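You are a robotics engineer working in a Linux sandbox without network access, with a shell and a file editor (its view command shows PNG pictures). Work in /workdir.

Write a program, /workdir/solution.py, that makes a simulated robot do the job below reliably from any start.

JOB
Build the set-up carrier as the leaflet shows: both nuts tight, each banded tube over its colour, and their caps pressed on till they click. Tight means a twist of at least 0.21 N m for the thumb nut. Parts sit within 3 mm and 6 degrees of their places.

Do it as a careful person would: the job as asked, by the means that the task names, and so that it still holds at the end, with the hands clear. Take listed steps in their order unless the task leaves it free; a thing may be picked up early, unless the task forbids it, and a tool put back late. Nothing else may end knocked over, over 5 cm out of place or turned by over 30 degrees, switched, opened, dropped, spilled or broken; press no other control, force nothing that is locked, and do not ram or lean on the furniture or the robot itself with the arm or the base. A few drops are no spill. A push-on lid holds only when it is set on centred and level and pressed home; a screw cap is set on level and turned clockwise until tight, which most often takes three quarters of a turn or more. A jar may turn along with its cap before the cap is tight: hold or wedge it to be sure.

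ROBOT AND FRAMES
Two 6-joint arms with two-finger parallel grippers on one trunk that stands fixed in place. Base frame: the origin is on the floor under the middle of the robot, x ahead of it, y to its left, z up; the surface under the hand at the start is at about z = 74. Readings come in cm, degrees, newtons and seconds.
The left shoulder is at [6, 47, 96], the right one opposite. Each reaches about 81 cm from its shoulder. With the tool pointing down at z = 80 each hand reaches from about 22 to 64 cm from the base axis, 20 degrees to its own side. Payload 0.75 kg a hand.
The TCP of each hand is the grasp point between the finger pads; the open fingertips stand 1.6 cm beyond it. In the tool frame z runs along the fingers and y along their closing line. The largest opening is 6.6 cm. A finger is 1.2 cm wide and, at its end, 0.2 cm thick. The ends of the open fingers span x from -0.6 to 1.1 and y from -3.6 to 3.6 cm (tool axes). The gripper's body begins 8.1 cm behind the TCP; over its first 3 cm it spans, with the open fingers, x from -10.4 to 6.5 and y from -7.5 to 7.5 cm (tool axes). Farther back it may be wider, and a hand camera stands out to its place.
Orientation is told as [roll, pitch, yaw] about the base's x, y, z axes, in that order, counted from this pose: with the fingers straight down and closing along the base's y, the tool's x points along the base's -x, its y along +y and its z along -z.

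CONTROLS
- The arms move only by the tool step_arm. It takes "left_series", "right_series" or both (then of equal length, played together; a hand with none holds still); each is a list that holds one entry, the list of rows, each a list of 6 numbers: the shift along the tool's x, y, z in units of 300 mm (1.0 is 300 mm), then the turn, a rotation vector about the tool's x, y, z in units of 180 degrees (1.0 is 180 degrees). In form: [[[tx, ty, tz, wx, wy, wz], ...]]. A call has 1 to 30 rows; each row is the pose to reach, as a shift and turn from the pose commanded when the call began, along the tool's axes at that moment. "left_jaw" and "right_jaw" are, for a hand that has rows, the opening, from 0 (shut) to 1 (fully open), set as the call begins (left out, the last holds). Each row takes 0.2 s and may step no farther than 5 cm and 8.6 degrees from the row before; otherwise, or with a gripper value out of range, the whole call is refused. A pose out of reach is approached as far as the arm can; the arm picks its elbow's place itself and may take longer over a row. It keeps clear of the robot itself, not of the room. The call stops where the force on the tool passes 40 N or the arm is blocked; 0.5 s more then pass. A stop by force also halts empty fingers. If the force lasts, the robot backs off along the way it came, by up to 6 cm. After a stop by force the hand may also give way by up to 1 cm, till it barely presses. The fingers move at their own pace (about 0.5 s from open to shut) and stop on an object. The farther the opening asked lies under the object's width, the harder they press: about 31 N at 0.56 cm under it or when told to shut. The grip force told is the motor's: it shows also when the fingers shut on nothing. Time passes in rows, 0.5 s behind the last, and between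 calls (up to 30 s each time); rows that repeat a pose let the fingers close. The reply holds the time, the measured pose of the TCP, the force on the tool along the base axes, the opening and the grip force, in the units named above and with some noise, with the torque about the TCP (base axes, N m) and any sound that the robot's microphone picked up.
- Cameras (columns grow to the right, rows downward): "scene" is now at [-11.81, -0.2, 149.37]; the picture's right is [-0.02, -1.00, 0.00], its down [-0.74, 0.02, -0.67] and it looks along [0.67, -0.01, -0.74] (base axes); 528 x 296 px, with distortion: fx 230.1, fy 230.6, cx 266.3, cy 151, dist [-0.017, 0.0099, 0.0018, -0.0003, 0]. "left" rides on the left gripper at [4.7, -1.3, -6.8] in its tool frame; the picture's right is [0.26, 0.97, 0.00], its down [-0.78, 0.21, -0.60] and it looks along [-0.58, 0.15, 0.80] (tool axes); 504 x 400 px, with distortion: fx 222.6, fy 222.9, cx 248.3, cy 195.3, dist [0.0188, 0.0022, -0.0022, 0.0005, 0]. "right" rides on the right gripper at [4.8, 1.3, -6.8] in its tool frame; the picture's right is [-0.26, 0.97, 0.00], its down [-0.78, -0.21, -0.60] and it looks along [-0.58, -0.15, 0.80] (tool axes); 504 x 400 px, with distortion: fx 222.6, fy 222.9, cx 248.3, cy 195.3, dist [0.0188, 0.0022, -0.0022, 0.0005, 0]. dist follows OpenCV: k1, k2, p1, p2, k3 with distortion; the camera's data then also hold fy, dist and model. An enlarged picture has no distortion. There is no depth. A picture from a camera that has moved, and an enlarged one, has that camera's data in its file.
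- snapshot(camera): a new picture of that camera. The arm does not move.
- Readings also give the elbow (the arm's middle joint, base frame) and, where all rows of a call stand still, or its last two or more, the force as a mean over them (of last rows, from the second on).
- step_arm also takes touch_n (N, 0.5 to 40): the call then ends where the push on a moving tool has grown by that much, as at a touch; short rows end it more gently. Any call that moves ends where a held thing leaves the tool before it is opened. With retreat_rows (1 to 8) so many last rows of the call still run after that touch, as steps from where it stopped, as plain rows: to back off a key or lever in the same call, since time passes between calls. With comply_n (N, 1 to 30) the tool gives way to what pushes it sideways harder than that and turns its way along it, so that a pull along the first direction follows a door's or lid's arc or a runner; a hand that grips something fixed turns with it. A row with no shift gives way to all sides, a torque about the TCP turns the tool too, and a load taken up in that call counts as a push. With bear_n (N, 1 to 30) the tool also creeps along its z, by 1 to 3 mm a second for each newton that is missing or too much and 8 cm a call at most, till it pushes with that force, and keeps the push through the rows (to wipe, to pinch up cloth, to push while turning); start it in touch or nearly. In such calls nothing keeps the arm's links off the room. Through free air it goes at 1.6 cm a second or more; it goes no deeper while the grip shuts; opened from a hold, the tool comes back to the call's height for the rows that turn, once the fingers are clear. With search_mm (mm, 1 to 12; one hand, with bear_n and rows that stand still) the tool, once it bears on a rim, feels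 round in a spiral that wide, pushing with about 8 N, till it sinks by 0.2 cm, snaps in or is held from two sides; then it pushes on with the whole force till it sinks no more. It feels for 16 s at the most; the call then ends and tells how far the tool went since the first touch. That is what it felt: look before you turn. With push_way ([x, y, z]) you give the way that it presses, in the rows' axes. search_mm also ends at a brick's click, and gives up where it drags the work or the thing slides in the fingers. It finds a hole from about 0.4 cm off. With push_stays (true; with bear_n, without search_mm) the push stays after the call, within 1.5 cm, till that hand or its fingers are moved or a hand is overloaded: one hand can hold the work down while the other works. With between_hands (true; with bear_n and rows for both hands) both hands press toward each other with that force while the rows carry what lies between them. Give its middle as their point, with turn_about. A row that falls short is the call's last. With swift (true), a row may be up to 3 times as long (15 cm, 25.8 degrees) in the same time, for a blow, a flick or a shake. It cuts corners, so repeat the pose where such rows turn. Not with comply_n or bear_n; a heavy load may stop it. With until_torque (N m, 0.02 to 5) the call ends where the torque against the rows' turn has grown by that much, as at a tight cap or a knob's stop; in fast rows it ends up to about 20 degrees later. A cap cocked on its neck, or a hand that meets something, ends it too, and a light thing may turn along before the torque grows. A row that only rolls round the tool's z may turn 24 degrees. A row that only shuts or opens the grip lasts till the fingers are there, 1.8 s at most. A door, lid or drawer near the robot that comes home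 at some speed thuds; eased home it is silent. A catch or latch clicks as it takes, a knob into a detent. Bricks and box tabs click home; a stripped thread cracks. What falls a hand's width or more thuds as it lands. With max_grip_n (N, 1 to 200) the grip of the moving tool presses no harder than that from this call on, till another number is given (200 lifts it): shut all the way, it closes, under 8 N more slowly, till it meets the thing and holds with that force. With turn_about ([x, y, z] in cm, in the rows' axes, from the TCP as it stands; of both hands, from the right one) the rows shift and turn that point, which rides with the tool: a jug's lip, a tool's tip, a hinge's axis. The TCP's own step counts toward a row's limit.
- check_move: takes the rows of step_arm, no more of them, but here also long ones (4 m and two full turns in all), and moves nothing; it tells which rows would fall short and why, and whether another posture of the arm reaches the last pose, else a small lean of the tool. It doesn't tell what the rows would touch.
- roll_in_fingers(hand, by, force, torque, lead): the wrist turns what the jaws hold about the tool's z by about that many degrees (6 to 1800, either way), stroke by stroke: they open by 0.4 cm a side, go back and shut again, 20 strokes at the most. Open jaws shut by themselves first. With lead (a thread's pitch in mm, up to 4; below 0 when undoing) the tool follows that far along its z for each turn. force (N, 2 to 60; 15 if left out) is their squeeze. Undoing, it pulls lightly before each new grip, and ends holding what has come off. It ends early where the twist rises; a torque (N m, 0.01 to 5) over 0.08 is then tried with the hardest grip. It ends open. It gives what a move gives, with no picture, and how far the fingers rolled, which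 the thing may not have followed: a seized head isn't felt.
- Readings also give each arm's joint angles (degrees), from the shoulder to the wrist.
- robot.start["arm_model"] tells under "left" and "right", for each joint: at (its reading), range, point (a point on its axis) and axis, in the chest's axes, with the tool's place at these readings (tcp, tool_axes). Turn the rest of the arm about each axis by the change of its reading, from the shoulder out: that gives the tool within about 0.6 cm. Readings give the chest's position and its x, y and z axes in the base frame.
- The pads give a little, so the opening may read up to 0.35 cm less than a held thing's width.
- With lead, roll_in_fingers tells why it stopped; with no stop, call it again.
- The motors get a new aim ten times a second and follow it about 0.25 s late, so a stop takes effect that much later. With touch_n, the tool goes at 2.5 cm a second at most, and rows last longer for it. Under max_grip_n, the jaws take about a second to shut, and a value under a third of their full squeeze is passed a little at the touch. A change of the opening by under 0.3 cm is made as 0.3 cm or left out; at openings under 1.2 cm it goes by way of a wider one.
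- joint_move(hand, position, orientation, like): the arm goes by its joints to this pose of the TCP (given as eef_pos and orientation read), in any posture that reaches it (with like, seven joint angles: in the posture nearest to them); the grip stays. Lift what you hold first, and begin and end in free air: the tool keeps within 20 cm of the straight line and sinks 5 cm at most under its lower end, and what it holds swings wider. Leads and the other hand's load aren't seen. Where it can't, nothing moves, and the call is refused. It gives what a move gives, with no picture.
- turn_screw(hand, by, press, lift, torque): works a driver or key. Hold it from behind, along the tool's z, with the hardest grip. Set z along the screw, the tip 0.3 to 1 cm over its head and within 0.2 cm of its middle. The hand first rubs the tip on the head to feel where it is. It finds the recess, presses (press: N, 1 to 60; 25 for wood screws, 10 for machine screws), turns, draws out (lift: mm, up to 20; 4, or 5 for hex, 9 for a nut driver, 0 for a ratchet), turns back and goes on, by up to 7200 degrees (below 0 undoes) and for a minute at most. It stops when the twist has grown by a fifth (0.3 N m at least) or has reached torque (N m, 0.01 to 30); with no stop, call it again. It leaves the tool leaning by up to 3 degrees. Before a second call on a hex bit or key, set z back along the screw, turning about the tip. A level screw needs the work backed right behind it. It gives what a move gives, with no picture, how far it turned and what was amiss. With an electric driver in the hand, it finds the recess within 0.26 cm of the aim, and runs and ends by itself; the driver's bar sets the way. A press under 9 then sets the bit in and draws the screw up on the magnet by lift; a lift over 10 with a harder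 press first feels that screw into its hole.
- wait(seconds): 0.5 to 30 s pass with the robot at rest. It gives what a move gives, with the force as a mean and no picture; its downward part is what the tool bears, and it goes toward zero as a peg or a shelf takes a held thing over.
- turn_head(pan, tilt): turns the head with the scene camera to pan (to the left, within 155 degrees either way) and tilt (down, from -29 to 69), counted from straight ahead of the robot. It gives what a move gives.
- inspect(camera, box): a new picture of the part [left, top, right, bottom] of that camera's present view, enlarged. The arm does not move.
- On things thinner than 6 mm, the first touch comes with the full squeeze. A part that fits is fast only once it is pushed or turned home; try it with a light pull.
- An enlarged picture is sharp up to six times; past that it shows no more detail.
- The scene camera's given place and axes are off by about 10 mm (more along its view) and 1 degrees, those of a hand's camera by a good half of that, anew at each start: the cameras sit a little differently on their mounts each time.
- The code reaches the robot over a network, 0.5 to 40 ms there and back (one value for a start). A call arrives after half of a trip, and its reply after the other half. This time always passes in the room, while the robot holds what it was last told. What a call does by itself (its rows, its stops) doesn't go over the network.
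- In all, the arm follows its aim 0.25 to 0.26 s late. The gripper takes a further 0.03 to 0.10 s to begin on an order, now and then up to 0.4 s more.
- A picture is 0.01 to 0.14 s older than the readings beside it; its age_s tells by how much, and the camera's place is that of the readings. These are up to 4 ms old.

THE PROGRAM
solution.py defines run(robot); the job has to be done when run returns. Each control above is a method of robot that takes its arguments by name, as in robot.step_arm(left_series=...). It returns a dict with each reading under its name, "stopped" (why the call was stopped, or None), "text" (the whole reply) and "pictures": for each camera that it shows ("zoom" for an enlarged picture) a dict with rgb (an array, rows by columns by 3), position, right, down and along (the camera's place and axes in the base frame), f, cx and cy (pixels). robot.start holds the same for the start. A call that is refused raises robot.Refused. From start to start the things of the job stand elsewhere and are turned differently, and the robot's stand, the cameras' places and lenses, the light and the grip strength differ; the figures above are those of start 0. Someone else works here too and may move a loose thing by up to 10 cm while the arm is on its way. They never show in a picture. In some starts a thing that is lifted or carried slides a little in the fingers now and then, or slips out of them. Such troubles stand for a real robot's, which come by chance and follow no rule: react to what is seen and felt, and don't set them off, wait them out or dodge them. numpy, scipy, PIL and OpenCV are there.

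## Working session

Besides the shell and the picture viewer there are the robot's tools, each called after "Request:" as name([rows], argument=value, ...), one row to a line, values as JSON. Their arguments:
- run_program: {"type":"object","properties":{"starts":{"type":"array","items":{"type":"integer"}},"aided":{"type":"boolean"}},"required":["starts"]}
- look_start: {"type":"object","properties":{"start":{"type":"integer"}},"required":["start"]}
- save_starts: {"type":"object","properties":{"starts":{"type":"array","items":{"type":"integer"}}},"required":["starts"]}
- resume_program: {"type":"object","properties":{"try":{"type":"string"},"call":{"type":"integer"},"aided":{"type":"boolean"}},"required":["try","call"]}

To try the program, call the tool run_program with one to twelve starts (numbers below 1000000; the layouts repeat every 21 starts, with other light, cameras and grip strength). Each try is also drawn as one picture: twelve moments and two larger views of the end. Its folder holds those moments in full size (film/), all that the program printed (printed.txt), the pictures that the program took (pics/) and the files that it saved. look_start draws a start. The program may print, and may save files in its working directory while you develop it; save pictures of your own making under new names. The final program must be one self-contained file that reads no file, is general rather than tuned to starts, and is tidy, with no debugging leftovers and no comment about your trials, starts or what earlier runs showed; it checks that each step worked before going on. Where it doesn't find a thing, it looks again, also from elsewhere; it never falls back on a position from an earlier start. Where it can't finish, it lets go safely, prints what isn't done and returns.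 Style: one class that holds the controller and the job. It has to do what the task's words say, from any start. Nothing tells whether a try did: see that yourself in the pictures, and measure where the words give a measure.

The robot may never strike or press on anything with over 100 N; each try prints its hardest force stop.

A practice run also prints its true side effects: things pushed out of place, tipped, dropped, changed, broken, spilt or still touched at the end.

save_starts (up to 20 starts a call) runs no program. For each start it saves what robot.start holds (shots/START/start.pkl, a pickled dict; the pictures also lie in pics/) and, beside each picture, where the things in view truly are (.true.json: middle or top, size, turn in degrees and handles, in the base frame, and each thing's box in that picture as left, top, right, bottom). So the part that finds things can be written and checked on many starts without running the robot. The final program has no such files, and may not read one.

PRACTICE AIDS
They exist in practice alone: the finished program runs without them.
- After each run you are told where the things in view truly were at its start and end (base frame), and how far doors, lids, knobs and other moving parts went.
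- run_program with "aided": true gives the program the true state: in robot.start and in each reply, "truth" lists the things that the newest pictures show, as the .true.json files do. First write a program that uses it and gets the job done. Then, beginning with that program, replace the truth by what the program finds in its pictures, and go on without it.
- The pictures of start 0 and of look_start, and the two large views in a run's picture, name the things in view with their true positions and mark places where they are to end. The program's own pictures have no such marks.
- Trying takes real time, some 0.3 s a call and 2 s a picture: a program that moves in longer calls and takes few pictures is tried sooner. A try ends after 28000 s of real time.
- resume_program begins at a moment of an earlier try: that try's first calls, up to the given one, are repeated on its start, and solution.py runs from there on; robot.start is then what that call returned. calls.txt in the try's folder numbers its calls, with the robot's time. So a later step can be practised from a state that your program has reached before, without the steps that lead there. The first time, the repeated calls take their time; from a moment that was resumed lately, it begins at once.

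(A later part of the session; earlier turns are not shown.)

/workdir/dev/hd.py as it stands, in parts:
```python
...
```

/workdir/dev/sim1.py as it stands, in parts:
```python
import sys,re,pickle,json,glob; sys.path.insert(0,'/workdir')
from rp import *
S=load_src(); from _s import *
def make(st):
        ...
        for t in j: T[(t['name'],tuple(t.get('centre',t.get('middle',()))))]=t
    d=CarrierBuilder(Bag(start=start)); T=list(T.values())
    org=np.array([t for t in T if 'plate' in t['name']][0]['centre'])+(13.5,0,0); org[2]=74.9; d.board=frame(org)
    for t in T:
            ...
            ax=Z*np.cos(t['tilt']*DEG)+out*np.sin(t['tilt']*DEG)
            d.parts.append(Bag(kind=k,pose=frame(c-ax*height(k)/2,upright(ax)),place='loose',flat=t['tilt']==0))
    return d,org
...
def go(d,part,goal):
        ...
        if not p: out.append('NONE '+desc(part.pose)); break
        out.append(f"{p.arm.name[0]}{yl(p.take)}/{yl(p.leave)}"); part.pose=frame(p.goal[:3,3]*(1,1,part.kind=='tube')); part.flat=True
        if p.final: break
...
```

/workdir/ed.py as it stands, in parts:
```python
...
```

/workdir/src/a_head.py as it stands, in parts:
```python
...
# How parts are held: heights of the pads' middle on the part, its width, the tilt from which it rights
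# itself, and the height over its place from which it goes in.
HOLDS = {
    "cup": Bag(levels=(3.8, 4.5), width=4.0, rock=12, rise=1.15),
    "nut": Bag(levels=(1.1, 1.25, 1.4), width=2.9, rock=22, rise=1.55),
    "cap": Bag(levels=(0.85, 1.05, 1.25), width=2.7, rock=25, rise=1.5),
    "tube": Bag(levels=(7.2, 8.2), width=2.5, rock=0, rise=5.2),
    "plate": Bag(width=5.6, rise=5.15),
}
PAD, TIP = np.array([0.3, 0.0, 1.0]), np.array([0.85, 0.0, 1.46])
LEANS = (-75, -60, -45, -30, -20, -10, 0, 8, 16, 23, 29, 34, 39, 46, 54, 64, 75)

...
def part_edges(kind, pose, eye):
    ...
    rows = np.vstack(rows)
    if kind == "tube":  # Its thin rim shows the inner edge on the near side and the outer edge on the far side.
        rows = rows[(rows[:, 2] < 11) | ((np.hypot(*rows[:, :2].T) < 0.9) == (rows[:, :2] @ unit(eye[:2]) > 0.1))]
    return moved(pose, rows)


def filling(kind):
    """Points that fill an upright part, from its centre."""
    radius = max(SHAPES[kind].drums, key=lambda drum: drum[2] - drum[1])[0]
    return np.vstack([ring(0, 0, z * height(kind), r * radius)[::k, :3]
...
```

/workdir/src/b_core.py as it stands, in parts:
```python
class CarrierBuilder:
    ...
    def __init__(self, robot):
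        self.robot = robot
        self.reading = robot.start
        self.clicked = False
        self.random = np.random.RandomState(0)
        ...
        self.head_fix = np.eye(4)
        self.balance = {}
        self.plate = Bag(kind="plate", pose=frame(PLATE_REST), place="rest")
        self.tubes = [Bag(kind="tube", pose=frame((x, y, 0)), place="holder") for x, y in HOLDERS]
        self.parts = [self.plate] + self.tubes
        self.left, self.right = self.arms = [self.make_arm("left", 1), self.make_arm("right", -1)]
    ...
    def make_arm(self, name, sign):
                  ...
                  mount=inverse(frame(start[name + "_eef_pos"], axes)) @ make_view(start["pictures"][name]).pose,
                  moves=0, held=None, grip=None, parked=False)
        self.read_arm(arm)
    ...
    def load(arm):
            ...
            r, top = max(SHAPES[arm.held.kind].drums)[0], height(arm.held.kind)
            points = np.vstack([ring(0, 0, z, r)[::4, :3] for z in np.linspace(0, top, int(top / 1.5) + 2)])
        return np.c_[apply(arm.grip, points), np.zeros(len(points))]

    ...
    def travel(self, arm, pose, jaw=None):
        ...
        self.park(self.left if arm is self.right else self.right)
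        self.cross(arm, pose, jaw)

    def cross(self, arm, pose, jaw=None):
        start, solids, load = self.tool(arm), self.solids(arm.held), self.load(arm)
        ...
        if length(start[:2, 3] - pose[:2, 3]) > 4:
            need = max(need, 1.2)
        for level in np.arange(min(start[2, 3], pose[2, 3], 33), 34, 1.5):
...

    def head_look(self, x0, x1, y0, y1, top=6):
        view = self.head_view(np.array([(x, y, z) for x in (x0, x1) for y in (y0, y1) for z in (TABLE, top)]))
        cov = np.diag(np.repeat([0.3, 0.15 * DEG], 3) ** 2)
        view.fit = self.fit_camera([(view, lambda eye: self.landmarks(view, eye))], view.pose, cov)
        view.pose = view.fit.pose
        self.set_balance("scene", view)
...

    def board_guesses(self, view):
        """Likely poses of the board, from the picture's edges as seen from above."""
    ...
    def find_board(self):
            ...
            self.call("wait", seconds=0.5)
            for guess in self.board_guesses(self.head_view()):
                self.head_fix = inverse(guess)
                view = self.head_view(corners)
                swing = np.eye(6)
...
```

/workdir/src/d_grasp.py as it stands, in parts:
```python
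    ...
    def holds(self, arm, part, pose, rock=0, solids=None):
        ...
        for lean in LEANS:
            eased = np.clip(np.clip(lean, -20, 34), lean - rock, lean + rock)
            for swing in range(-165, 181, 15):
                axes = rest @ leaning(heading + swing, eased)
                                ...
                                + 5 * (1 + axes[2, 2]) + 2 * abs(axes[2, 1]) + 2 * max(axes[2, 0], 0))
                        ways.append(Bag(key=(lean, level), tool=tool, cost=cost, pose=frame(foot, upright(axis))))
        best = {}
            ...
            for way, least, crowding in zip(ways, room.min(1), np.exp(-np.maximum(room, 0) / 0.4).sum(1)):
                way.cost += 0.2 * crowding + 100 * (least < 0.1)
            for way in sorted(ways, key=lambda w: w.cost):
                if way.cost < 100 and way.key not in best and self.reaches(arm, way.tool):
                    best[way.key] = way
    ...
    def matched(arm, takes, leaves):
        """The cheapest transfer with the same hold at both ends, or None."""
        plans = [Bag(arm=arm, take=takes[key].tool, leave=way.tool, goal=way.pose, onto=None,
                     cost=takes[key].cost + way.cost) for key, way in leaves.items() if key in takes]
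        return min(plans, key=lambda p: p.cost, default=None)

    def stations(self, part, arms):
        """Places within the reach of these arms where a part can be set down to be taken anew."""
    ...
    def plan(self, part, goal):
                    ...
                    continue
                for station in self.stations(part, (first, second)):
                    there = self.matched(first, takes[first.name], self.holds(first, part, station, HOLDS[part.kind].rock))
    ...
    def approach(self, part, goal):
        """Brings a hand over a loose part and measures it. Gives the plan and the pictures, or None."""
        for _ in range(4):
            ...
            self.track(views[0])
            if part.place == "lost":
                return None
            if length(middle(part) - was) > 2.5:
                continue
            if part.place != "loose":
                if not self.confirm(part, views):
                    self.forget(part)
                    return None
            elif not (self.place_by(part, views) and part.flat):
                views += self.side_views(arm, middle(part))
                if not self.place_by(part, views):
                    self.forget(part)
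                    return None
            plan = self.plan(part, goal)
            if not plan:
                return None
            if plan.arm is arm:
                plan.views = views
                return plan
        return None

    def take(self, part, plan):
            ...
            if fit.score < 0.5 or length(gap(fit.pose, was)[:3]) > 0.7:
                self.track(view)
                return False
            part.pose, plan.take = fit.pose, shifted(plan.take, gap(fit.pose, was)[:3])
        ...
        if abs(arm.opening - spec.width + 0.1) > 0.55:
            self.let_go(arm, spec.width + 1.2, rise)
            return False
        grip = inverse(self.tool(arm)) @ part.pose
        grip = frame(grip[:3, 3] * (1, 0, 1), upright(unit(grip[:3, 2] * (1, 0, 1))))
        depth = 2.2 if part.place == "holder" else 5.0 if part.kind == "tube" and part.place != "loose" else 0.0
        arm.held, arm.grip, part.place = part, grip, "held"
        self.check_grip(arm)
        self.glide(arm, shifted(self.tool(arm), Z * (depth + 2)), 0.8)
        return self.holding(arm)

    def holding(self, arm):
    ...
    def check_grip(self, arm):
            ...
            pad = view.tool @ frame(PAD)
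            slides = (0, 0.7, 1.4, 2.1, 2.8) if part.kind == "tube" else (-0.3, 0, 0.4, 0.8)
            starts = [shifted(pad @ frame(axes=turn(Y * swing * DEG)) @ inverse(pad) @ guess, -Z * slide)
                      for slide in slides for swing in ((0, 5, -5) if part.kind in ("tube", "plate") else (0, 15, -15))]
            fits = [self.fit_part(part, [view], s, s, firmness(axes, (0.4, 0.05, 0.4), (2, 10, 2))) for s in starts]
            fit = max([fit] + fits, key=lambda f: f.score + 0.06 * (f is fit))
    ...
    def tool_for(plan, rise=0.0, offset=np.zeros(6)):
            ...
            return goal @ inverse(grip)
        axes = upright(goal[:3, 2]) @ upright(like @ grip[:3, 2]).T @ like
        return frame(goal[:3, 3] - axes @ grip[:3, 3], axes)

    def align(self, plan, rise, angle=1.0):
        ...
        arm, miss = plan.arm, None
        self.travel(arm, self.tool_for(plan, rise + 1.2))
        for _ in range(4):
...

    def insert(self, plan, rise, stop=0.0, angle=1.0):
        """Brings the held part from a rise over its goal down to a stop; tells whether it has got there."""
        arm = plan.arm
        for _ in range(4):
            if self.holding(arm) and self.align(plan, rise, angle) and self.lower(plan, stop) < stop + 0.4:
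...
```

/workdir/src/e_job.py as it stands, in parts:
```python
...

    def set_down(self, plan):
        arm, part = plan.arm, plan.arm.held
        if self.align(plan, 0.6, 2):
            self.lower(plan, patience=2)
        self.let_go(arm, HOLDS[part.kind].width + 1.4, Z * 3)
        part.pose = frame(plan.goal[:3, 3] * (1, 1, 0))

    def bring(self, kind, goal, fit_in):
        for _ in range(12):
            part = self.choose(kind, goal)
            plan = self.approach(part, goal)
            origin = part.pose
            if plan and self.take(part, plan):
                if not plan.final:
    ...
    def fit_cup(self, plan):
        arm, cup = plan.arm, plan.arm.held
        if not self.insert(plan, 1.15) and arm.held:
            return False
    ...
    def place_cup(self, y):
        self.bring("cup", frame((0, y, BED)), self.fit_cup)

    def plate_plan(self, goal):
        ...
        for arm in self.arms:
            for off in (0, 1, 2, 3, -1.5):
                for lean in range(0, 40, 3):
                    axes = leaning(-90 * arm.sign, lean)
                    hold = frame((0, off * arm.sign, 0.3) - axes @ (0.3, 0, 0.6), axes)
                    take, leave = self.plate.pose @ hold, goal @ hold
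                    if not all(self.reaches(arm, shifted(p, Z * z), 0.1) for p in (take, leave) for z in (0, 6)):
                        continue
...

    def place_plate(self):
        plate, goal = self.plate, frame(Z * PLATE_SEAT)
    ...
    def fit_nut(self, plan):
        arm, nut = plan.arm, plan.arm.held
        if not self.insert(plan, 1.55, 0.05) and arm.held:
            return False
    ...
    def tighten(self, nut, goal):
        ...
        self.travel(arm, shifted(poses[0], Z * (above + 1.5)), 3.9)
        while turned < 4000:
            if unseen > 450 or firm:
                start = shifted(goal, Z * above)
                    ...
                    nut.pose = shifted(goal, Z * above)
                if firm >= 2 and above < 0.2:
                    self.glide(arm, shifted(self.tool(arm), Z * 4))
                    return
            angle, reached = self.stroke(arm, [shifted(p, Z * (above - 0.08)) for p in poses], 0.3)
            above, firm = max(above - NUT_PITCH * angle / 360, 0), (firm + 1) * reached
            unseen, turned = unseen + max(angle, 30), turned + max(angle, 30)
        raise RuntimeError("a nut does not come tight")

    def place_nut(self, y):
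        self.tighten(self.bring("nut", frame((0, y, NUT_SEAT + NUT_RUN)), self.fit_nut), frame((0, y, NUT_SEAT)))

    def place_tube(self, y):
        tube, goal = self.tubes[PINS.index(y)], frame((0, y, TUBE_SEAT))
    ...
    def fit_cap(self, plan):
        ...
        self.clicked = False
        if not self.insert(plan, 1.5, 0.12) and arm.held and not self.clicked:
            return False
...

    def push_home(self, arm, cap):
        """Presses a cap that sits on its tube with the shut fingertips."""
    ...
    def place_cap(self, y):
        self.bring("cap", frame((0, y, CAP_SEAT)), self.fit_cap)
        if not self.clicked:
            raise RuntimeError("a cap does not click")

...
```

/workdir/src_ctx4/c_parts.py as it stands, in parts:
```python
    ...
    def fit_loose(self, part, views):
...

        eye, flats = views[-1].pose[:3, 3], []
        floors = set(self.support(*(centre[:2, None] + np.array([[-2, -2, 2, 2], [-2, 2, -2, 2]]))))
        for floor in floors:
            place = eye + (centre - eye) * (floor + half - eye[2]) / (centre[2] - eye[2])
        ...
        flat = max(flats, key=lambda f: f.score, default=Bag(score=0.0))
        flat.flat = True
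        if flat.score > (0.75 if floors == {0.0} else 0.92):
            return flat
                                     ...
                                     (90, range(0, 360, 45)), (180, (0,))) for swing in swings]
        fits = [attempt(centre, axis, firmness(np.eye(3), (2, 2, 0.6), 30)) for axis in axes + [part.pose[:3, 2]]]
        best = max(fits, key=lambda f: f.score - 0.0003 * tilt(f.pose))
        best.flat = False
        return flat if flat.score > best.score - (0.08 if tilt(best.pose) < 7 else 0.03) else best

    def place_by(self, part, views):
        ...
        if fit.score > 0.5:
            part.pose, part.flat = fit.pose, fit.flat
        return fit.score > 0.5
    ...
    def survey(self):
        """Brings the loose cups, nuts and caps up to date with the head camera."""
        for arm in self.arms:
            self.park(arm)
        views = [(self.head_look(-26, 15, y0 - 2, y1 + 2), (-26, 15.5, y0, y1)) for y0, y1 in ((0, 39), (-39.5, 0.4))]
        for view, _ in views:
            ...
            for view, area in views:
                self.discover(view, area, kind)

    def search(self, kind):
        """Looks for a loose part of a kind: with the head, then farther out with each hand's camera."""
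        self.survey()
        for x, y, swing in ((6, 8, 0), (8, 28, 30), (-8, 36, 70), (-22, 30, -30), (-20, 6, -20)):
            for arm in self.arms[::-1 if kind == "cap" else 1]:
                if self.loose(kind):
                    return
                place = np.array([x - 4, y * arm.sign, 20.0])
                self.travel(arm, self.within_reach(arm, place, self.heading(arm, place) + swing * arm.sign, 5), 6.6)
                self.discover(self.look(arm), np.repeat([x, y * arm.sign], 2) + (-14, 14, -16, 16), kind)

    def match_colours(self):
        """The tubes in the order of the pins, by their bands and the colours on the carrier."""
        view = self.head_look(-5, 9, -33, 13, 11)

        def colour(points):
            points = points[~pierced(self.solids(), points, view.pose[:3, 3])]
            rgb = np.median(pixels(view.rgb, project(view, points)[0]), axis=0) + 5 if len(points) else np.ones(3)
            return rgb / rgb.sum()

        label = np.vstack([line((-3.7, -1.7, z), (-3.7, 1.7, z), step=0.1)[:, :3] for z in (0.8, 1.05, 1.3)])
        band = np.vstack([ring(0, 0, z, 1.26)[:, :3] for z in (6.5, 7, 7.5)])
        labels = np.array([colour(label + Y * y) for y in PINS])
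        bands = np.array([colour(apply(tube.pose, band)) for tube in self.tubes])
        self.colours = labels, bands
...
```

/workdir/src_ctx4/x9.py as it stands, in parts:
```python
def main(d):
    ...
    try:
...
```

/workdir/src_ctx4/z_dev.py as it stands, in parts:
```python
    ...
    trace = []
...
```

```bash
cd /workdir && ls runs/021_start140/ | grep -E "o0(2[5-9]|3[0-5])" | tr '\n' ' '; cat >> dev/hd.py <<'E'
def replay(run,n,end):
    d=state(S,run,n); V={}
    for i,c,k,r in read(run):
        if i<=n or i>end: continue
        d.robot=Bag(**{c:lambda **k: r})
        if c=='snapshot' and k['camera']!='scene': V[i]=d.look(getattr(d,k['camera'])); V[i].truth=r.get('truth')
        else: d.call(c,**k)
    return d,V
def flip(kind,pose): return pose@frame(Z*height(kind),turn(X*np.pi))
E
cat > dev/t2.py <<'E'
from hd import *
import glob
d,V=replay('021_start140',257,355)
ns=sorted({int(f.split('/')[-1][1:5]) for f in glob.glob('/workdir/runs/021_start140/o0*_nut*.jpg')}); ns=[n for n in ns if n in V]; print(ns)
nut=d.loose('nut')[0]
for i in range(0,len(ns)-2,3):
    for vs in ([ns[i]],ns[i:i+3]):
        views=[V[n] for n in vs]; f=d.fit_loose(nut,views); p=flip('nut',f.pose)
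        g=d.fit_part(nut,views,p,p,firmness(np.eye(3),(2,2,.6),30),(14,10,7,5,3,2.5,2.5),3)
        print(vs,desc(f.pose),'%.2f %.2f'%(f.score,f.share),'| flipped',desc(g.pose),'%.2f %.2f'%(g.score,g.share)); nut.pose=f.pose
nut.pose=frame((-19.3,6.85,0)); views=[V[ns[-1]]]
for p in (nut.pose,flip('nut',nut.pose)):
    g=d.fit_part(nut,views,p,p,firmness(np.eye(3),(2,2,.003),.03),(14,10,7,5,3,2.5,2.5),3); print(desc(g.pose),g.score,g.share)
views=[V[355]]
for p in (frame((0,-15.5,3.95)),frame((0,-15.5,3.25)),flip('nut',frame((0,-15.5,3.25)))):
    g=d.fit_part(nut,views,p,p,firmness(np.eye(3),(.3,.3,.15),3)); print(desc(g.pose),g.score,g.share)
E
cd dev; python3 t2.py
```

```text
o0259_nut15.jpg o0261_nut15.jpg o0263_nut15.jpg o0277_nut15.jpg o0279_nut15.jpg o0281_nut15.jpg o0283_nut15.jpg o0285_nut15.jpg o0287_nut15.jpg o0303_nut15.jpg o0305_nut15.jpg o0307_nut15.jpg o0309_nut15.jpg o0311_nut15.jpg o0313_nut15.jpg o0315_look.jpg o0319_grip.jpg o0319_look.jpg o0322_grip.jpg o0324_grip.jpg o0330_nut15.jpg o0340_grip.jpg o0343_grip.jpg o0347_grip.jpg o0351_grip.jpg o0355_seated.jpg [259, 261, 263, 277, 279, 281, 283, 285, 287, 303, 305, 307, 309, 311, 313, 330]
[259] [-22.16  30.82   0.35] ax[-0.91  0.41  0.  ] t90 0.85 0.89 | flipped [-24.15  31.73   0.5 ] ax[ 0.92 -0.39  0.01] t90 0.74 0.69
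[259, 261, 263] [-22.18  30.88   0.44] ax[-0.92  0.39  0.  ] t90 0.85 0.88 | flipped [-23.91  31.62   0.22] ax[ 0.92 -0.39 -0.04] t92 0.69 0.61
[277] [-22.14  30.87   0.56] ax[-0.92  0.4  -0.  ] t90 0.92 0.92 | flipped [-23.62  31.47   0.83] ax[ 0.93 -0.38  0.02] t89 0.70 0.69
[277, 279, 281] [-22.15  30.9    0.34] ax[-0.92  0.4  -0.  ] t90 0.87 0.89 | flipped [-23.62  31.45  -0.1 ] ax[ 0.91 -0.42  0.02] t89 0.67 0.62
[283] [-22.12  30.88   0.42] ax[-0.92  0.4   0.01] t90 0.86 0.89 | flipped [-24.11  31.78   0.57] ax[ 0.92 -0.4   0.01] t90 0.74 0.67
[283, 285, 287] [-22.14  30.92   0.51] ax[-0.92  0.38 -0.01] t90 0.86 0.88 | flipped [-23.77  31.59   0.15] ax[ 0.92 -0.38  0.01] t89 0.70 0.63
[303] [-22.15  30.87   0.67] ax[-0.92  0.4   0.01] t89 0.91 0.90 | flipped [-23.74  31.56   0.79] ax[ 0.91 -0.39 -0.1 ] t96 0.65 0.59
[303, 305, 307] [-22.13  30.88   0.4 ] ax[-0.92  0.39 -0.01] t91 0.90 0.90 | flipped [-23.57  31.56   0.52] ax[ 0.91 -0.4   0.02] t89 0.67 0.63
[309] [-22.14  30.92   0.49] ax[-0.92  0.38 -0.  ] t90 0.87 0.89 | flipped [-24.13  31.8    0.61] ax[ 0.92 -0.4   0.02] t89 0.76 0.68
[309, 311, 313] [-22.15  30.93   0.53] ax[-0.92  0.39 -0.01] t91 0.86 0.89 | flipped [-23.78  31.58   0.16] ax[ 0.93 -0.37  0.03] t88 0.71 0.62
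[-19.35   6.83  -0.  ] ax[-0. -0.  1.] t0 0.7985199077418474 0.7587694492918308
[-19.26   6.91   1.6 ] ax[ 0.  0. -1.] t180 0.8043641079717587 0.7621173122035882
[ -0.02 -15.56   3.94] ax[ 0. -0.  1.] t0 0.5984927351625264 0.5653401484790445
[ -0.11 -15.57   3.18] ax[ 0. -0.  1.] t0 0.7450291380367313 0.778102728740699
[ -0.01 -15.52   4.84] ax[ 0. -0. -1.] t180 0.7766078873184854 0.8042943206841815
```

```bash
cd /workdir && python3 - <<'E'
from ed import *
sub(A,'''    """Points that fill an upright part, from its centre."""
''','''    """Points that fill an upright part, from its centre; a tube's band is left out."""
    if kind == "tube":
        return np.vstack([ring(0, 0, z, 0.75)[::5, :3] for z in (-4.9, -3.6, -2.4, -1.2, -0.3, 3.4, 4.2, 5.0)])
''')
sub(B,"        self.balance = {}\n","        self.balance = {}\n        self.shunned = []  # Poses of the tool at which taking a part has failed.\n        self.doubts = []\n")
sub(B,"held=None, grip=None, parked=False","held=None, grip=None, source=None, parked=False")
sub(B,'''        self.cross(arm, pose, jaw)

    def cross(self, arm, pose, jaw=None):''','''        if not self.cross(arm, pose, jaw) and not self.cross(arm, pose, jaw, 3.5):
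            raise RuntimeError(f"the {arm.name} arm's way is blocked")

    def cross(self, arm, pose, jaw=None, room=1.2):''')
sub(B,"need = max(need, 1.2)","need = max(need, room)")
sub(B,'''            points = np.vstack([ring(0, 0, z, r)[::4, :3] for z in np.linspace(0, top, int(top / 1.5) + 2)])
''','''            levels = np.linspace(-HOLDS[arm.held.kind].slide, top, int(top / 1.3) + 2)
            points = np.vstack([ring(0, 0, z, r)[::4, :3] for z in levels])
''')
sub(A,'''# itself, and the height over its place from which it goes in.''','''# itself, the height over its place from which it goes in, and the room left under it for sliding down.''')
sub(A,"rise=1.15)","rise=1.15, slide=0.4)");sub(A,"rise=1.55)","rise=1.55, slide=0)");sub(A,"rise=1.5)","rise=1.5, slide=0)");sub(A,"rise=5.2)","rise=5.2, slide=1.8)");sub(A,"rise=5.15)","rise=5.15, slide=0)")
method(B,'board_guesses','''
    def likely_places(self, rows, level):
        """Likely shifts and turns of edges that lie about a level, from the head's picture as seen from above."""
        x, y = np.mgrid[-47:48:0.5, -75:75:0.5]
        uv = project(self.scene, apply(inverse(self.head_fix), np.dstack([x, y, np.full_like(x, level)])))[0]
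        above = cv2.remap(self.scene.layers, uv.astype(np.float32), None, cv2.INTER_LINEAR,
                          borderMode=cv2.BORDER_REPLICATE)
        slopes = [np.minimum(np.linalg.norm(np.gradient(above, axis=i), axis=2), 12) for i in (0, 1)]
        eye, guesses = apply(self.head_fix, self.scene.pose[:3, 3]), []
        for yaw in np.arange(-30, 31, 2) * DEG:
            seen = moved(frame(axes=turn(Z * yaw)), rows)
            flat = eye + (seen[:, :3] - eye) * ((level - eye[2]) / (seen[:, 2] - eye[2]))[:, None]
            low, score = flat[:, :2].min(0) - 1, 0
            cells = np.rint(2 * (flat[:, :2] - low)).astype(int)
            for i in (0, 1):
                stencil = np.zeros(cells.max(0) + 3, np.float32)
                np.add.at(stencil, tuple(cells.T), np.abs(seen[:, 4 - i]))
                stencil = cv2.GaussianBlur(stencil, (0, 0), 1) - cv2.GaussianBlur(stencil, (0, 0), 4)
                score = score + cv2.matchTemplate(slopes[i], stencil, cv2.TM_CCORR)
            i, j = np.unravel_index(score.argmax(), score.shape)
            guesses.append((score.max(), frame((x[i, j] - low[0], y[i, j] - low[1], 0), turn(Z * yaw))))
        return [pose for _, pose in sorted(guesses, key=lambda g: -g[0])]
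''')
sub(B,'''            for guess in self.board_guesses(self.head_view()):
                self.head_fix = inverse(guess)
''','''            self.head_fix = inverse(self.origin)
            head = self.head_fix @ self.head_view().pose
            for guess in self.likely_places(self.landmarks(Bag(pose=head, fingers=[]), head[:3, 3]), BED)[:2]:
                self.head_fix = inverse(self.origin @ guess)
''')
sub(B,'''    def head_look(self, x0, x1, y0, y1, top=6):
''','''    def head_look(self, x0, x1, y0, y1, top=6):
        """An enlarged picture of an area with both hands clear, placed by the kit's edges."""
        for arm in self.arms:
            self.park(arm)
''')
# parts
sub(C,'''        floors = set(self.support(*(centre[:2, None] + np.array([[-2, -2, 2, 2], [-2, 2, -2, 2]]))))
        for floor in floors:''','''        if kind == "tube":
            return max((attempt(centre, unit(sign * part.pose[:3, 2] + pitch * Z), lying)
                        for sign in (1, -1) for pitch in (0, 0.2, -0.2)), key=lambda f: f.score)
        floors = set(self.support(*(centre[:2, None] + np.array([[-2, -2, 2, 2], [-2, 2, -2, 2]]))))
        for floor in floors:''')
sub(C,'''        eye, flats = views[-1].pose[:3, 3], []
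''','''        eye, flats, lying = views[-1].pose[:3, 3], [], firmness(np.eye(3), (2, 2, 0.6), 30)
''')
sub(C,"attempt(centre, axis, firmness(np.eye(3), (2, 2, 0.6), 30))","attempt(centre, axis, lying)")
sub(C,"        flat.flat = True\n","");sub(C,"        best.flat = False\n","")
sub(C,"part.pose, part.flat = fit.pose, fit.flat","part.pose, part.flat = fit.pose, tilt(fit.pose) < 0.2")
sub(ZD,"'flat' if f.flat else 'TILTED'","'flat' if tilt(f.pose)<.2 else 'TILTED'")
sub(C,'''        """Brings the loose cups, nuts and caps up to date with the head camera."""
        for arm in self.arms:
            self.park(arm)
''','''        """Brings the loose parts up to date with the head camera."""
''')
sub(C,'''                self.discover(view, area, kind)

''','''                self.discover(view, area, kind)

    def find_tube(self, tube):
        """Looks for a tube that has got away: upright in a free holder or cup, or lying about."""
        seats = np.array([apply(seat, Z * height("tube") / 2) for seat in self.stations(tube, self.arms)])
        for y0, y1 in ((-40, 0), (0, 40)):
            view, finds = self.head_look(-28, 17, y0 - 6, y1 + 6, 13), []
            x, y = np.mgrid[-26:15.5:0.8, y0:y1:0.8].reshape(2, -1)
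            lying = np.c_[x, y, self.support(x, y) + 1.25]
            for axis, centres in [(Z, seats)] + [(turn(Z * yaw * DEG) @ X, lying) for yaw in range(0, 360, 15)]:
                points = centres[:, None] + filling("tube") @ upright(axis).T
                score = self.cover(view, points, self.solids()[1:], tint(view, "tube"))[0]
                finds.append((score.max(), frame(centres[score.argmax()] - axis * height("tube") / 2, upright(axis))))
            for score, tube.pose in sorted(finds, key=lambda find: -find[0])[:3]:
                stands = tilt(tube.pose) < 30
                if score > 0.55 and (self.confirm if stands else self.place_by)(tube, [view]):
                    tube.place = "set" if stands else "loose"
                    self.parts.append(tube)
                    return
        raise RuntimeError("a tube is not to be found")

    def find_plate(self):
        """Looks for the plate when it is not where it was."""
        plate, flat = self.plate, frame(Z * PLATE_REST[2])
        view = self.head_look(-28, 8, -30, 30, 8)
        self.head_view()
        starts = [place @ flat for place in self.likely_places(part_edges("plate", flat, view.pose[:3, 3]), 2.0)[:6]]
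        starts += [plate.pose, self.board @ frame(PLATE_REST)] + [frame(Z * z) for z in (PLATE_SEAT, 5, 7.2)]
        fit = max((self.fit_part(plate, [view], start, start, firmness(np.eye(3), (1.5, 1.5, 0.4), 3), (18, 12, 8, 5, 3))
                   for start in starts), key=lambda f: f.found)
        self.fit = fit
        if fit.share < 0.4:
            raise RuntimeError("the keeper plate is not to be found")
        plate.pose, plate.place = fit.pose, "loose"
        self.parts.append(plate)

''')
# grasp
sub(D,'''                way.cost += 0.2 * crowding + 100 * (least < 0.1)
''','''                way.cost += 0.2 * crowding + 100 * (least < 0.1)
                way.cost += 2 * sum(length((way.tool - pose)[:3] * (1, 1, 1, 0.2)) < 0.7 for pose in self.shunned)
''')
sub(D,"ways.append(Bag(key=(lean, level), tool=tool, cost=cost, pose=frame(foot, upright(axis))))","ways.append(Bag(key=(lean, level), tool=tool, cost=cost, pose=frame(foot, upright(axis)), rest=pose))")
sub(D,"goal=way.pose, onto=None,","goal=way.pose, rest=way.rest, onto=None,")
sub(D,'''            if part.place == "lost":
                return None
            if length(middle(part) - was) > 2.5:
                continue
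            if part.place != "loose":
                if not self.confirm(part, views):
                    self.forget(part)
                    return None
            elif not (self.place_by(part, views) and part.flat):
                views += self.side_views(arm, middle(part))
                if not self.place_by(part, views):
                    self.forget(part)
                    return None
            plan = self.plan(part, goal)
            if not plan:
                return None
            if plan.arm is arm:
                plan.views = views
                return plan
        return None''','''            if length(middle(part) - was) > 2.5:
                continue
            if part.place != "loose":
                seen = part.place != "lost" and self.confirm(part, views)
            else:
                seen = (self.place_by(part, views) and part.flat
                        or self.place_by(part, views + self.side_views(arm, middle(part))))
            if not seen:
                self.shunned.append(take)
                self.forget(part)
                return None
            plan = self.plan(part, goal)
            if not plan or plan.arm is arm:
                return plan
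        return None''')
sub(D,"Gives the plan and the pictures, or None.","Gives the plan for it, or None.")
sub(D,'''                self.track(view)
                return False''','''                self.shunned.append(plan.take)
                self.track(view)
                return False''')
sub(D,'''            self.let_go(arm, spec.width + 1.2, rise)
''','''            self.shunned.append(plan.take)
            self.let_go(arm, spec.width + 1.2, rise)
''')
sub(D,'''        depth = 2.2 if part.place == "holder" else 5.0 if part.kind == "tube" and part.place != "loose" else 0.0
        arm.held, arm.grip, part.place = part, grip, "held"
        self.check_grip(arm)
        self.glide(arm, shifted(self.tool(arm), Z * (depth + 2)), 0.8)
        return self.holding(arm)
''','''        return self.lift(plan, part, grip, 2 if part.place == "loose" else 4.2 if part.pose[2, 3] < 1 else 6.2)

    def lift(self, plan, part, grip, by):
        """Raises a gripped part by so much, going on if it slides; tells whether the hand still has it."""
        arm, level = plan.arm, middle(part)[2] + by
        arm.source = Bag(arm=arm, leave=plan.take, goal=part.pose, rest=part.pose, onto=None)
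        arm.held, arm.grip, part.place = part, grip, "held"
        for _ in range(3):
            self.glide(arm, shifted(self.tool(arm), Z * max(level - middle(part)[2], 1.5)), 0.8)
            if not self.holding(arm) or self.check_grip(arm) and middle(part)[2] > level - 0.9:
                break
        return self.holding(arm)
''')
sub(D,'''            slides = (0, 0.7, 1.4, 2.1, 2.8) if part.kind == "tube" else (-0.3, 0, 0.4, 0.8)
            starts = [shifted(pad @ frame(axes=turn(Y * swing * DEG)) @ inverse(pad) @ guess, -Z * slide)
                      for slide in slides for swing in ((0, 5, -5) if part.kind in ("tube", "plate") else (0, 15, -15))]
''','''            slides = np.arange(0, 3.6, 0.7) if part.kind == "tube" else (-0.3, 0, 0.4, 0.8)
            swings = (0, 5, -5, 11, -11) if part.kind in ("tube", "plate") else (0, 15, -15)
            starts = [shifted(pad @ frame(axes=turn(Y * swing * DEG)) @ inverse(pad) @ guess, -Z * slide)
                      for slide in slides for swing in swings]
''')
sub(D,"self.travel(arm, self.tool_for(plan, rise + 1.2))","self.travel(arm, self.drawn_in(arm, self.tool_for(plan, rise + 1.2 + HOLDS[arm.held.kind].slide)))")
sub(D,'''    def insert(self, plan, rise, stop=0.0, angle=1.0):
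        """Brings the held part from a rise over its goal down to a stop; tells whether it has got there."""
        arm = plan.arm
''','''    def insert(self, plan, stop=0.0, angle=1.0):
        """Brings the held part down to a stop over its goal; tells whether it has got there."""
        arm = plan.arm
        rise = min(HOLDS[arm.held.kind].rise, plan.goal[2, 3] + 2.7)
''')
# job
method(E,'set_down','''
    def set_down(self, plan):
        """Leaves the held part at a station, or where it came from."""
        arm, part = plan.arm, plan.arm.held
        if part.kind == "tube" and tilt(plan.goal) < 30:
            self.fit_tube(plan)
        else:
            self.align(plan, 0.6, 2)
        if self.holding(arm):
            self.lower(plan, patience=2)
            self.let_go(arm, HOLDS[part.kind].width + 1.4, Z * 3)
            part.pose = plan.rest
''')
method(E,'bring','''
    def bring(self, pick, goal, fit_in):
        """Takes the part that pick() names to the goal, by way of stations if need be, till fit_in() succeeds."""
        for _ in range(12):
            part = pick(goal)
            plan = self.approach(part, goal)
            if plan and self.take(part, plan):
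                if not plan.final:
                    self.set_down(plan)
                elif fit_in(plan):
                    return part
                elif self.holding(plan.arm):
                    self.set_down(plan.arm.source)
            if part.place == "lost":
                self.survey()
        raise RuntimeError(f"a {part.kind} does not go into its place")
''')
sub(E,"self.insert(plan, 1.15)","self.insert(plan)")
sub(E,"self.insert(plan, 1.55, 0.05)","self.insert(plan, 0.05)")
sub(E,"self.insert(plan, 1.5, 0.12)","self.insert(plan, 0.12)")
sub(E,'self.bring("cup", frame','self.bring(partial(self.choose, "cup"), frame')
sub(E,'''        self.bring("cap", frame((0, y, CAP_SEAT)), self.fit_cap)
        if not self.clicked:
            raise RuntimeError("a cap does not click")''','''        self.bring(partial(self.choose, "cap"), frame((0, y, CAP_SEAT)), self.fit_cap)''')
sub(E,'''        self.tighten(self.bring("nut", frame((0, y, NUT_SEAT + NUT_RUN)), self.fit_nut), frame((0, y, NUT_SEAT)))''','''        nut = self.bring(partial(self.choose, "nut"), frame((0, y, NUT_SEAT + NUT_RUN)), self.fit_nut)
        self.tighten(nut, frame((0, y, NUT_SEAT)))''')
sub(E,'''            for off in (0, 1, 2, 3, -1.5):
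                for lean in range(0, 40, 3):
                    axes = leaning(-90 * arm.sign, lean)
                    hold = frame((0, off * arm.sign, 0.3) - axes @ (0.3, 0, 0.6), axes)
''','''            for off in (0, 1, 2, 3, -1.5):
                for lean in range(0, 40, 3):
                    axes = leaning(-90 * arm.sign, lean)
                    hold = frame((0, off * arm.sign, 0.3) - axes @ (0.3, 0, 0.6), axes)
                    hold[2, 3] += max(0.19 - apply(self.plate.pose @ hold, TIP)[2], 0)
''')
method(E,'place_plate','''
    def take_plate(self, plan):
        """Grips and lifts the plate if it is seen where the plan has it; tells whether the hand has it."""
        arm, plate = plan.arm, self.plate
        self.travel(arm, shifted(plan.take, Z * 3), 6.6)
        prior = firmness(np.eye(3), 0.6, 3)
        fit = self.fit_part(plate, [self.look(arm)], plate.pose, plate.pose, prior, (18, 12, 8, 5, 3, 2.5))
        self.fit = fit
        if fit.share < 0.5:
            self.forget(plate)
            return False
        if length(gap(fit.pose, plate.pose) * np.repeat([1, 8], 3)) > 0.3:
            plate.pose, plate.place = fit.pose, "loose"
            return False
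        self.settle(arm, shifted(plan.take, Z * 1.8), PAD, 0.12, 0.4, 1, 4)
        self.glide(arm, plan.take, 0.6)
        self.settle(arm, plan.take, PAD, 0.12, 0.15, 1, 4)
        self.set_jaw(arm, 0, 5)
        return self.lift(plan, plate, inverse(self.tool(arm)) @ plate.pose, 2)

    def place_plate(self):
        plate, goal = self.plate, frame(Z * PLATE_SEAT)
        for _ in range(10):
            if plate.place == "lost":
                self.find_plate()
            if length(gap(plate.pose, goal)[:3]) < 1:
                self.travel(self.right, self.within_reach(self.right, (-5, -6, 14), self.heading(self.right, 0 * Z), 20))
                if self.seated(self.right, plate, goal):
                    return
            plan = self.plate_plan(goal)
            if not plan:
                self.forget(plate)
            elif self.take_plate(plan):
                self.insert(plan, plan.drop, 0.6)
                if self.holding(plan.arm) and plate.pose[2, 3] > BED + height("cup") - 0.6:
                    self.set_down(plan.arm.source)
                    continue
                self.let_go(plan.arm, 6.6, Z * 5.5)
                if self.seated(plan.arm, plate, goal):
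                    return
                self.forget(plate)
        raise RuntimeError("the keeper plate does not go into its place")
''')
method(E,'place_tube','''
    def tube_for(self, goal):
        tube = self.tubes[PINS.index(goal[1, 3])]
        if tube.place == "lost":
            self.find_tube(tube)
        return tube

    def fit_tube(self, plan):
        arm, tube = plan.arm, plan.arm.held
        if not self.insert(plan, angle=0.8) and arm.held:
            return False
        self.let_go(arm, 3.9, Z * 5.5)
        if not self.seated(arm, tube, plan.goal):
            self.forget(tube)
        return tube.place == "set"

    def place_tube(self, y):
        self.bring(self.tube_for, frame((0, y, TUBE_SEAT)), self.fit_tube)
''')
sub(E,'''        while turned < 4000:
''','''        while turned < 3200:
''')
sub(E,'''                if firm >= 2 and above < 0.2:
                    self.glide(arm, shifted(self.tool(arm), Z * 4))
                    return
''','''                if firm >= 2 and above < 0.2:
                    break
''')
sub(E,'''        raise RuntimeError("a nut does not come tight")
''','''        self.glide(arm, shifted(self.tool(arm), Z * 4))
        if nut.pose[2, 3] > goal[2, 3] + 0.2:
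            raise RuntimeError("a nut does not run down")
        if firm < 2:
            self.doubts.append("the fingers slip on a nut before its torque is confirmed")
''')
method(E,'steps','''
    def look_over(self):
        """Checks with the hands clear that every part is still in its place."""
        view = self.head_look(-5, 5, -19, 19, 15)
        for part in self.parts:
            fit = self.fit_part(part, [view], part.pose, part.pose, firmness(np.eye(3), (0.3, 0.3, 0.1), 2))
            self.over.append((part.kind, round(fit.score, 2), round(length(gap(fit.pose, part.pose)[:3]), 2)))
            if fit.score < 0.35 or length(gap(fit.pose, part.pose)[:3]) > 0.7:
                self.doubts.append(f"a {part.kind} is not seen in its place")

    def steps(self):
        steps = [("finding the kit", self.prepare)]
        steps += [(f"cup {i + 1}", partial(self.place_cup, y)) for i, y in enumerate(PINS)][::-1]
        steps += [("keeper plate", self.place_plate)]
        steps += [(f"nut {i + 1}", partial(self.place_nut, y)) for i, y in enumerate(STUDS)]
        steps += [("making way", self.make_way)]
        steps += [(f"tube {i + 1}", partial(self.place_tube, y)) for i, y in enumerate(PINS)]
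        steps += [(f"cap {i + 1}", partial(self.place_cap, y)) for i, y in enumerate(PINS)]
        return steps + [("final check", self.look_over)]

    def withdraw(self):
        """Puts back what a hand still holds and takes both hands clear."""
        for arm in self.arms:
            try:
                if self.holding(arm):
                    self.set_down(arm.source)
                self.park(arm)
            except self.failures as failure:
                self.set_jaw(arm, 6.6)
                print(f"The {arm.name} hand has let go where it is: {failure}.")

    def build(self):
        steps = self.steps()
        try:
            while steps:
                steps[0][1]()
                del steps[0]
        except self.failures as failure:
            print(f"Stopped: {failure}. Not done: {', '.join(name for name, _ in steps)}.")
            self.withdraw()
        for doubt in self.doubts:
            print(f"Not confirmed: {doubt}.")
        if not steps and not self.doubts:
            print("The carrier is built.")
''')
sub(B,"        self.reading = robot.start\n","        self.failures = (RuntimeError, ValueError, robot.Refused)\n        self.reading = robot.start\n")
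sub(ZD,"    n = 0; log = []","    over = []\n    n = 0; log = []")
sub(ZD,"        st = arm.state.copy(); v","        s.slid = []; st = arm.state.copy(); v")
sub(ZD,"length(g[:3]) > 0.25: P('  look',","length(g[:3]) > 0.25 or s.slid[:1] == ['JOLT']: P('  look', *s.slid[:len(s.slid) == 1],") 
sub(ZD,"s.slid[:1] == ['JOLT']","len(s.slid) == 1")
sub(ZD,'''    def push_home(s''','''    def take_plate(s, plan):
        was = s.plate.pose; r = super().take_plate(plan); P('  take_plate', s.n, r, s.fit.share, gap(s.fit.pose, was) / np.repeat([1, DEG], 3)); return r
    def find_plate(s):
        try: super().find_plate()
        finally: P('  FIND plate', s.n, s.fit.share, desc(s.fit.pose), s.true('plate', s.fit.pose))
    def find_tube(s, tube):
        try: super().find_tube(tube)
        finally: P('  FIND tube', s.n, tube.place, desc(tube.pose), s.true('tube', tube.pose))
    def push_home(s''')
open('src/x9.py','w').write('''def main(d):
    if not hasattr(d,'done'): d.done=[]
    steps=CarrierBuilder.steps(d)
    def wrap(name,step):
        def f():
            P('=====',name,d.n,d.reading['t'])
            try: step()
            except Exception as e: P('FAILED',name,traceback.format_exc()[-600:]); raise
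            d.done.append(name); d.save()
            if name=='finding the kit': P([t.pose[:2,3] for t in d.tubes],[(p.kind,desc(p.pose)) for p in d.parts[5:]])
        return name,f
    Dev.steps=lambda s: [wrap(*x) for x in steps if x[0] not in d.done]
    d.build(); P('OVER',d.over)
    P('END',[(t['name'].split()[-1],t['centre'],t.get('tilt')) for t in getattr(d,'truth',[])])
''')
sub(ZD,"('robot', 'lastview')","('robot', 'lastview', 'failures')")
sub(ZD,"d.robot = robot; d.extra = extra","d.robot = robot; d.extra = extra; d.failures = (RuntimeError, ValueError, robot.Refused); d.__dict__.setdefault('shunned', []); d.__dict__.setdefault('doubts', [])")
sub('dev/rl.py',"    return d\n","    d.__dict__.setdefault('shunned',[]); d.__dict__.setdefault('doubts',[]); d.over=[]\n    return d\n")
s=open('dev/sim1.py').read()
s=s.replace("from rp import *\nS=load_src(); from _s import *","from hd import *").replace("Bag(start=start)","Bag(start=start,Refused=KeyError)").replace("d.board=frame(org)","d.origin=frame(org)")
s=s.replace("            d.parts.append(Bag(kind=k","            if t['tilt']==90: ax=unit(np.array([-.92,.39,0]))\n            d.parts.append(Bag(kind=k")
open('dev/sim1.py','w').write(s)
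E
sh mk.sh x9; ls shots | tr '\n' ' '; nproc; cd dev; time (seq 0 20 | xargs -P 4 -n 3 env OMP_NUM_THREADS=1 OPENBLAS_NUM_THREADS=1 python3 sim1.py 2>&1 | sort -n)
```

```text
NO ATTR over 1711
0 1 10 11 12 13 14 15 16 17 18 19 2 20 21 22 3 4 42 5 6 7 8 9 2
0 [49. -6.] r29/29 l34/34 l23/23 l16/16 | nuts l8/8 [l25 6] r21/39 [r25 0] | tubes r23/23 r16/16 r8/8 r0/0 | caps r18/29 r16/16 r8/8 r22/54
1 [49.  4.] l29/29 l16/16 l8/8 l23/23 | nuts l8/8 [l25 6] l16/16>r8/8 [r25 0] | tubes r46/46 r34/34 r23/23 r8/8 | caps l0/0 l5/29 r23/23 r16/16
2 [54. -6.] l0/0>r46/46 l54/54 l34/34 l23/23 | nuts l16/16 [l17 12] l28/20>r8/8 [r25 0] | tubes r34/34 r23/23 r16/16 r8/8 | caps l39/39 r23/23 r16/16 r8/20
3 [49. -1.] SHUT cap [ 6.6 -3.3] r23/23[ -7.75 -21.  ] l39/39 l23/23 l16/16 l8/8 | nuts l8/8 [l25 6] r16/46 [r25 0] | tubes r39/39 r23/23 r16/16 r8/8 | caps l16/16 r23/23 r16/16 r32/39>r16/16
4 [54. -1.] r46/46 l22/34 l23/23 l16/16 | nuts l8/8 [l25 6] l0/0>r8/8 [r25 0] | tubes r46/46 r34/34 r23/23 r16/16 | caps l16/16 l6/29 r3/23 r29/29
5 [54. -1.] l16/16>r16/16 l34/34 l23/23 l16/16 | nuts l8/8 [l25 6] l0/0>r8/8 [r25 0] | tubes r46/46 r34/34 r23/23 r16/16 | caps l15/29 r7/34 r23/23 r0/29
6 [59.  9.] l31/46 l29/29 l16/16 l8/8 | nuts l8/8 [l25 6] l0/0>r29/29 [r6 43] | tubes r39/39>l39/39 r39/39>l39/39 r54/54 r39/39 | caps l16/16 l29/29 r54/54 r39/39
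7 [49. -1.] SHUT cap [ 7.2 -1.8] r29/29[ -7.75 -21.  ] l39/39 l29/29 l16/16 l8/16 | nuts l8/8 [l25 6] l0/0>r8/8 [r25 0] | tubes r39/39 r23/23 r16/16 r8/8 | caps r9/39 r23/23 r16/16 r8/8
8 [49. -6.] r34/34 l39/39 l23/23 l16/16 | nuts l8/8 [l25 6] l0/0>r8/8 [r25 0] | tubes r23/23 r16/16 r8/8 r0/0 | caps l16/16 r16/16 r8/8 hidden
9 [49. -6.] l8/8>r8/8 l39/39 l23/23 l16/16 | nuts l8/8 [l25 6] r34/34 [r25 0] | tubes r23/23 r16/16 r8/8 r0/0 | caps r29/29 r16/16 r8/8 hidden
10 [54.  4.] SHUT cap [ 6.8 -0.3] l39/39[ 1.75 22.  ] l39/39 l29/29 l16/16 l19/8 | nuts l8/8 [l25 6] r34/34 [r14 6] | tubes r29/29>l29/29 r46/46 r29/29 r23/23 | caps l8/8 l7/29 r29/29 r16/16
11 [54. -6.] r34/34 r33/29 l34/34 l23/23 | nuts l16/16 [l17 12] l0/0>r8/8 [r25 0] | tubes r34/34 r23/23 r16/16 r8/8 | caps l23/23 r23/23 r16/16 r8/8
12 [54. -1.] l16/16>r16/16 l34/34 l23/23 l23/23 | nuts l8/8 [l25 6] r42/39 [r25 0] | tubes r46/46 r34/34 r23/23 r16/16 | caps l16/16 l29/29 r23/23 hidden
13 [54.  4.] l46/46 l23/23 l16/16 l23/8 | nuts l32/10 [l25 6] l21/23>r8/8 [r14 6] | tubes r29/29>l29/29 r46/46 r29/29 r23/23 | caps l8/8 l34/34 r29/29 r16/16
14 [49. -6.] r8/8 r23/23 l23/23 l16/16 | nuts l8/8 [l25 6] NONE [-22.16  30.89   0.5 ] ax[-0.92  0.39  0.  ] t90 [r25 0] | tubes r23/23 r16/16 r8/8 r0/0 | caps r11/29 r16/16 r8/8 r0/0
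15 [49.  4.] l29/29 l16/16 l8/8 l23/23 | nuts l8/8 [l25 6] r8/8 [r25 0] | tubes r46/46 r34/34 r23/23 r8/8 | caps l11/29 r13/39 r23/23 r16/16
16 [54. -6.] l16/16>r16/16 l54/54 l34/34 l23/23 | nuts l16/16 [l17 12] r34/34 [r25 0] | tubes r34/34 r23/23 r16/16 r8/8 | caps r18/54 r23/23 r16/16 r8/8
17 [54. -1.] SHUT cap [ 7.7 -5.2] r34/34[ -7.75 -21.  ] r42/39 l34/34 l23/23 l16/16 | nuts l8/8 [l25 6] r36/0 [r25 0] | tubes r46/46 r34/34 r23/23 r16/16 | caps r15/46 r8/34 r23/23 r16/16
18 [54.  4.] l39/39 l29/29 l16/16 l8/8 | nuts l8/8 [l25 6] l21/34>r8/8 [r14 6] | tubes r29/29>l29/29 r46/46 r29/29 r23/23 | caps r0/0>l8/8 r17/46 r6/34 r16/16
19 [54. -1.] l54/54 r23/23 l23/23 l23/16 | nuts l8/8 [l25 6] l24/10>r8/8 [r25 0] | tubes r46/46 r34/34 r23/23 r16/16 | caps l16/16 r11/34 r23/23 r23/23
20 [54. -6.] l0/0>r39/39 l54/54 l34/34 l29/29 | nuts l16/16 [l17 12] l0/0>r8/8 [r25 0] | tubes r34/34 r23/23 r16/16 r8/8 | caps r34/34 r23/23 r16/16 r8/8
real	5m53.284s
user	11m2.798s
sys	0m10.990s
```

```bash
cd /workdir && python3 - <<'E'
from ed import *
sub(A,"LEANS = (-75, -60, -45, -30, -20, -10, 0, 8, 16, 23, 29, 34, 39, 46, 54, 64, 75)","LEANS = (-135, -120, -90, -75, -60, -45, -30, -20, -10, 0, 8, 16, 23, 29, 34, 39, 46, 54, 64, 75, 90, 105, 125, 140)")
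sub(D,'''            eased = np.clip(np.clip(lean, -20, 34), lean - rock, lean + rock)
            for swing in range(-165, 181, 15):''','''            eased = np.clip(np.clip(lean, -20, 34), lean - rock, lean + rock)
            for swing in range(-165, 181, 15) if abs(abs(eased) - tilt(pose)) < 60 else ():''')
method(D,'stations','''
    def free_seats(self):
        """The cups and holders that have no tube in them."""
        seats = [(0, y, TUBE_SEAT) for y in PINS] + [apply(self.board, (x, y, 0)) for x, y in HOLDERS]
        return [frame(seat) for seat in seats
                if all(tube.place == "lost" or length(tube.pose[:3, 3] - seat) > 2.5 for tube in self.tubes)]

    def stations(self, part, arms):
        """Places on the board, within the reach of these arms, where a part can be set down to be taken anew."""
        radius = max(max(SHAPES[part.kind].drums)[0], height(part.kind) / 2 - 0.25)
        x, y = np.mgrid[BOARD[0] + radius + 0.85:BOARD[1] - radius - 1:0.5, -30:31].reshape(2, -1)
        points = np.c_[x, y, np.full_like(x, 1.4)]
        room = distance(self.solids(part)[1:], points, 9.0) - radius
        far = np.max([np.linalg.norm((points - self.shoulder(arm))[:, :2], axis=1) for arm in arms], 0)
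        cost = (np.maximum(far, 54) / 4 - 1.5 * np.minimum(room, 3) + 100 * (room < 0.8)
                + 0.03 * np.linalg.norm(points - part.pose[:3, 3], axis=1))
        places = []
        while cost.min() < 100 and len(places) < 3:
            places.append(frame(points[cost.argmin()] * (1, 1, 0)))
            cost[np.linalg.norm(points - points[cost.argmin()], axis=1) < 5] = 200
        return places
''')
sub(D,"for station in self.stations(part, (first, second)):","for station in self.free_seats() if part.kind == \"tube\" else self.stations(part, (first, second)):")
sub(D,'''                            break
        return min(plans, key=lambda p: p.cost, default=None)
''','''                            break
        if not plans and tilt(part.pose) > 45:
            plans = [plan for arm in self.arms for plan in self.turnings(arm, part, takes[arm.name])]
        return min(plans, key=lambda p: p.cost, default=None)

    def turnings(self, arm, part, takes):
        """Transfers that lay an upset part on its side in such a way that it can be stood up from there."""
        for station in self.stations(part, [arm]) if takes else ():
            standing = self.holds(arm, part, station, HOLDS[part.kind].rock)
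            centre = apply(station, Z * max(SHAPES[part.kind].drums)[0])
            for swing in (0, 45, -45):
                axis = -turn(Z * (self.heading(arm, centre) + swing) * DEG) @ X
                lying = self.holds(arm, part, frame(centre - axis * height(part.kind) / 2, upright(axis)))
                there, onward = self.matched(arm, takes, lying), self.matched(arm, lying, standing)
                if there and onward:
                    there.final, there.cost = False, there.cost + onward.cost + 10
                    yield there
''')
sub(D,'''        axes = upright(goal[:3, 2]) @ upright(like @ grip[:3, 2]).T @ like
''','''        carried = like @ grip[:3, :3]
        axes = carried @ upright(goal[:3, 2] @ carried) @ grip[:3, :3].T
''')
sub(C,"self.stations(tube, self.arms)","self.free_seats()")
sub('dev/sim1.py',"part.pose=frame(p.goal[:3,3]*(1,1,part.kind=='tube'))","part.pose=p.rest")
E
sh mk.sh x9; cd dev; time OMP_NUM_THREADS=1 python3 sim1.py 14
```

```text
NO ATTR over 1730
14 [49. -6.] r8/8 r23/23 l23/23 l16/16 | nuts l8/8 [l25 6] l6/1>l47/23>r8/8 [r25 0] | tubes r23/23 r16/16 r8/8 r0/0 | caps r11/29 r16/16 r8/8 r0/0
real	0m41.175s
user	0m36.858s
sys	0m0.813s
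```

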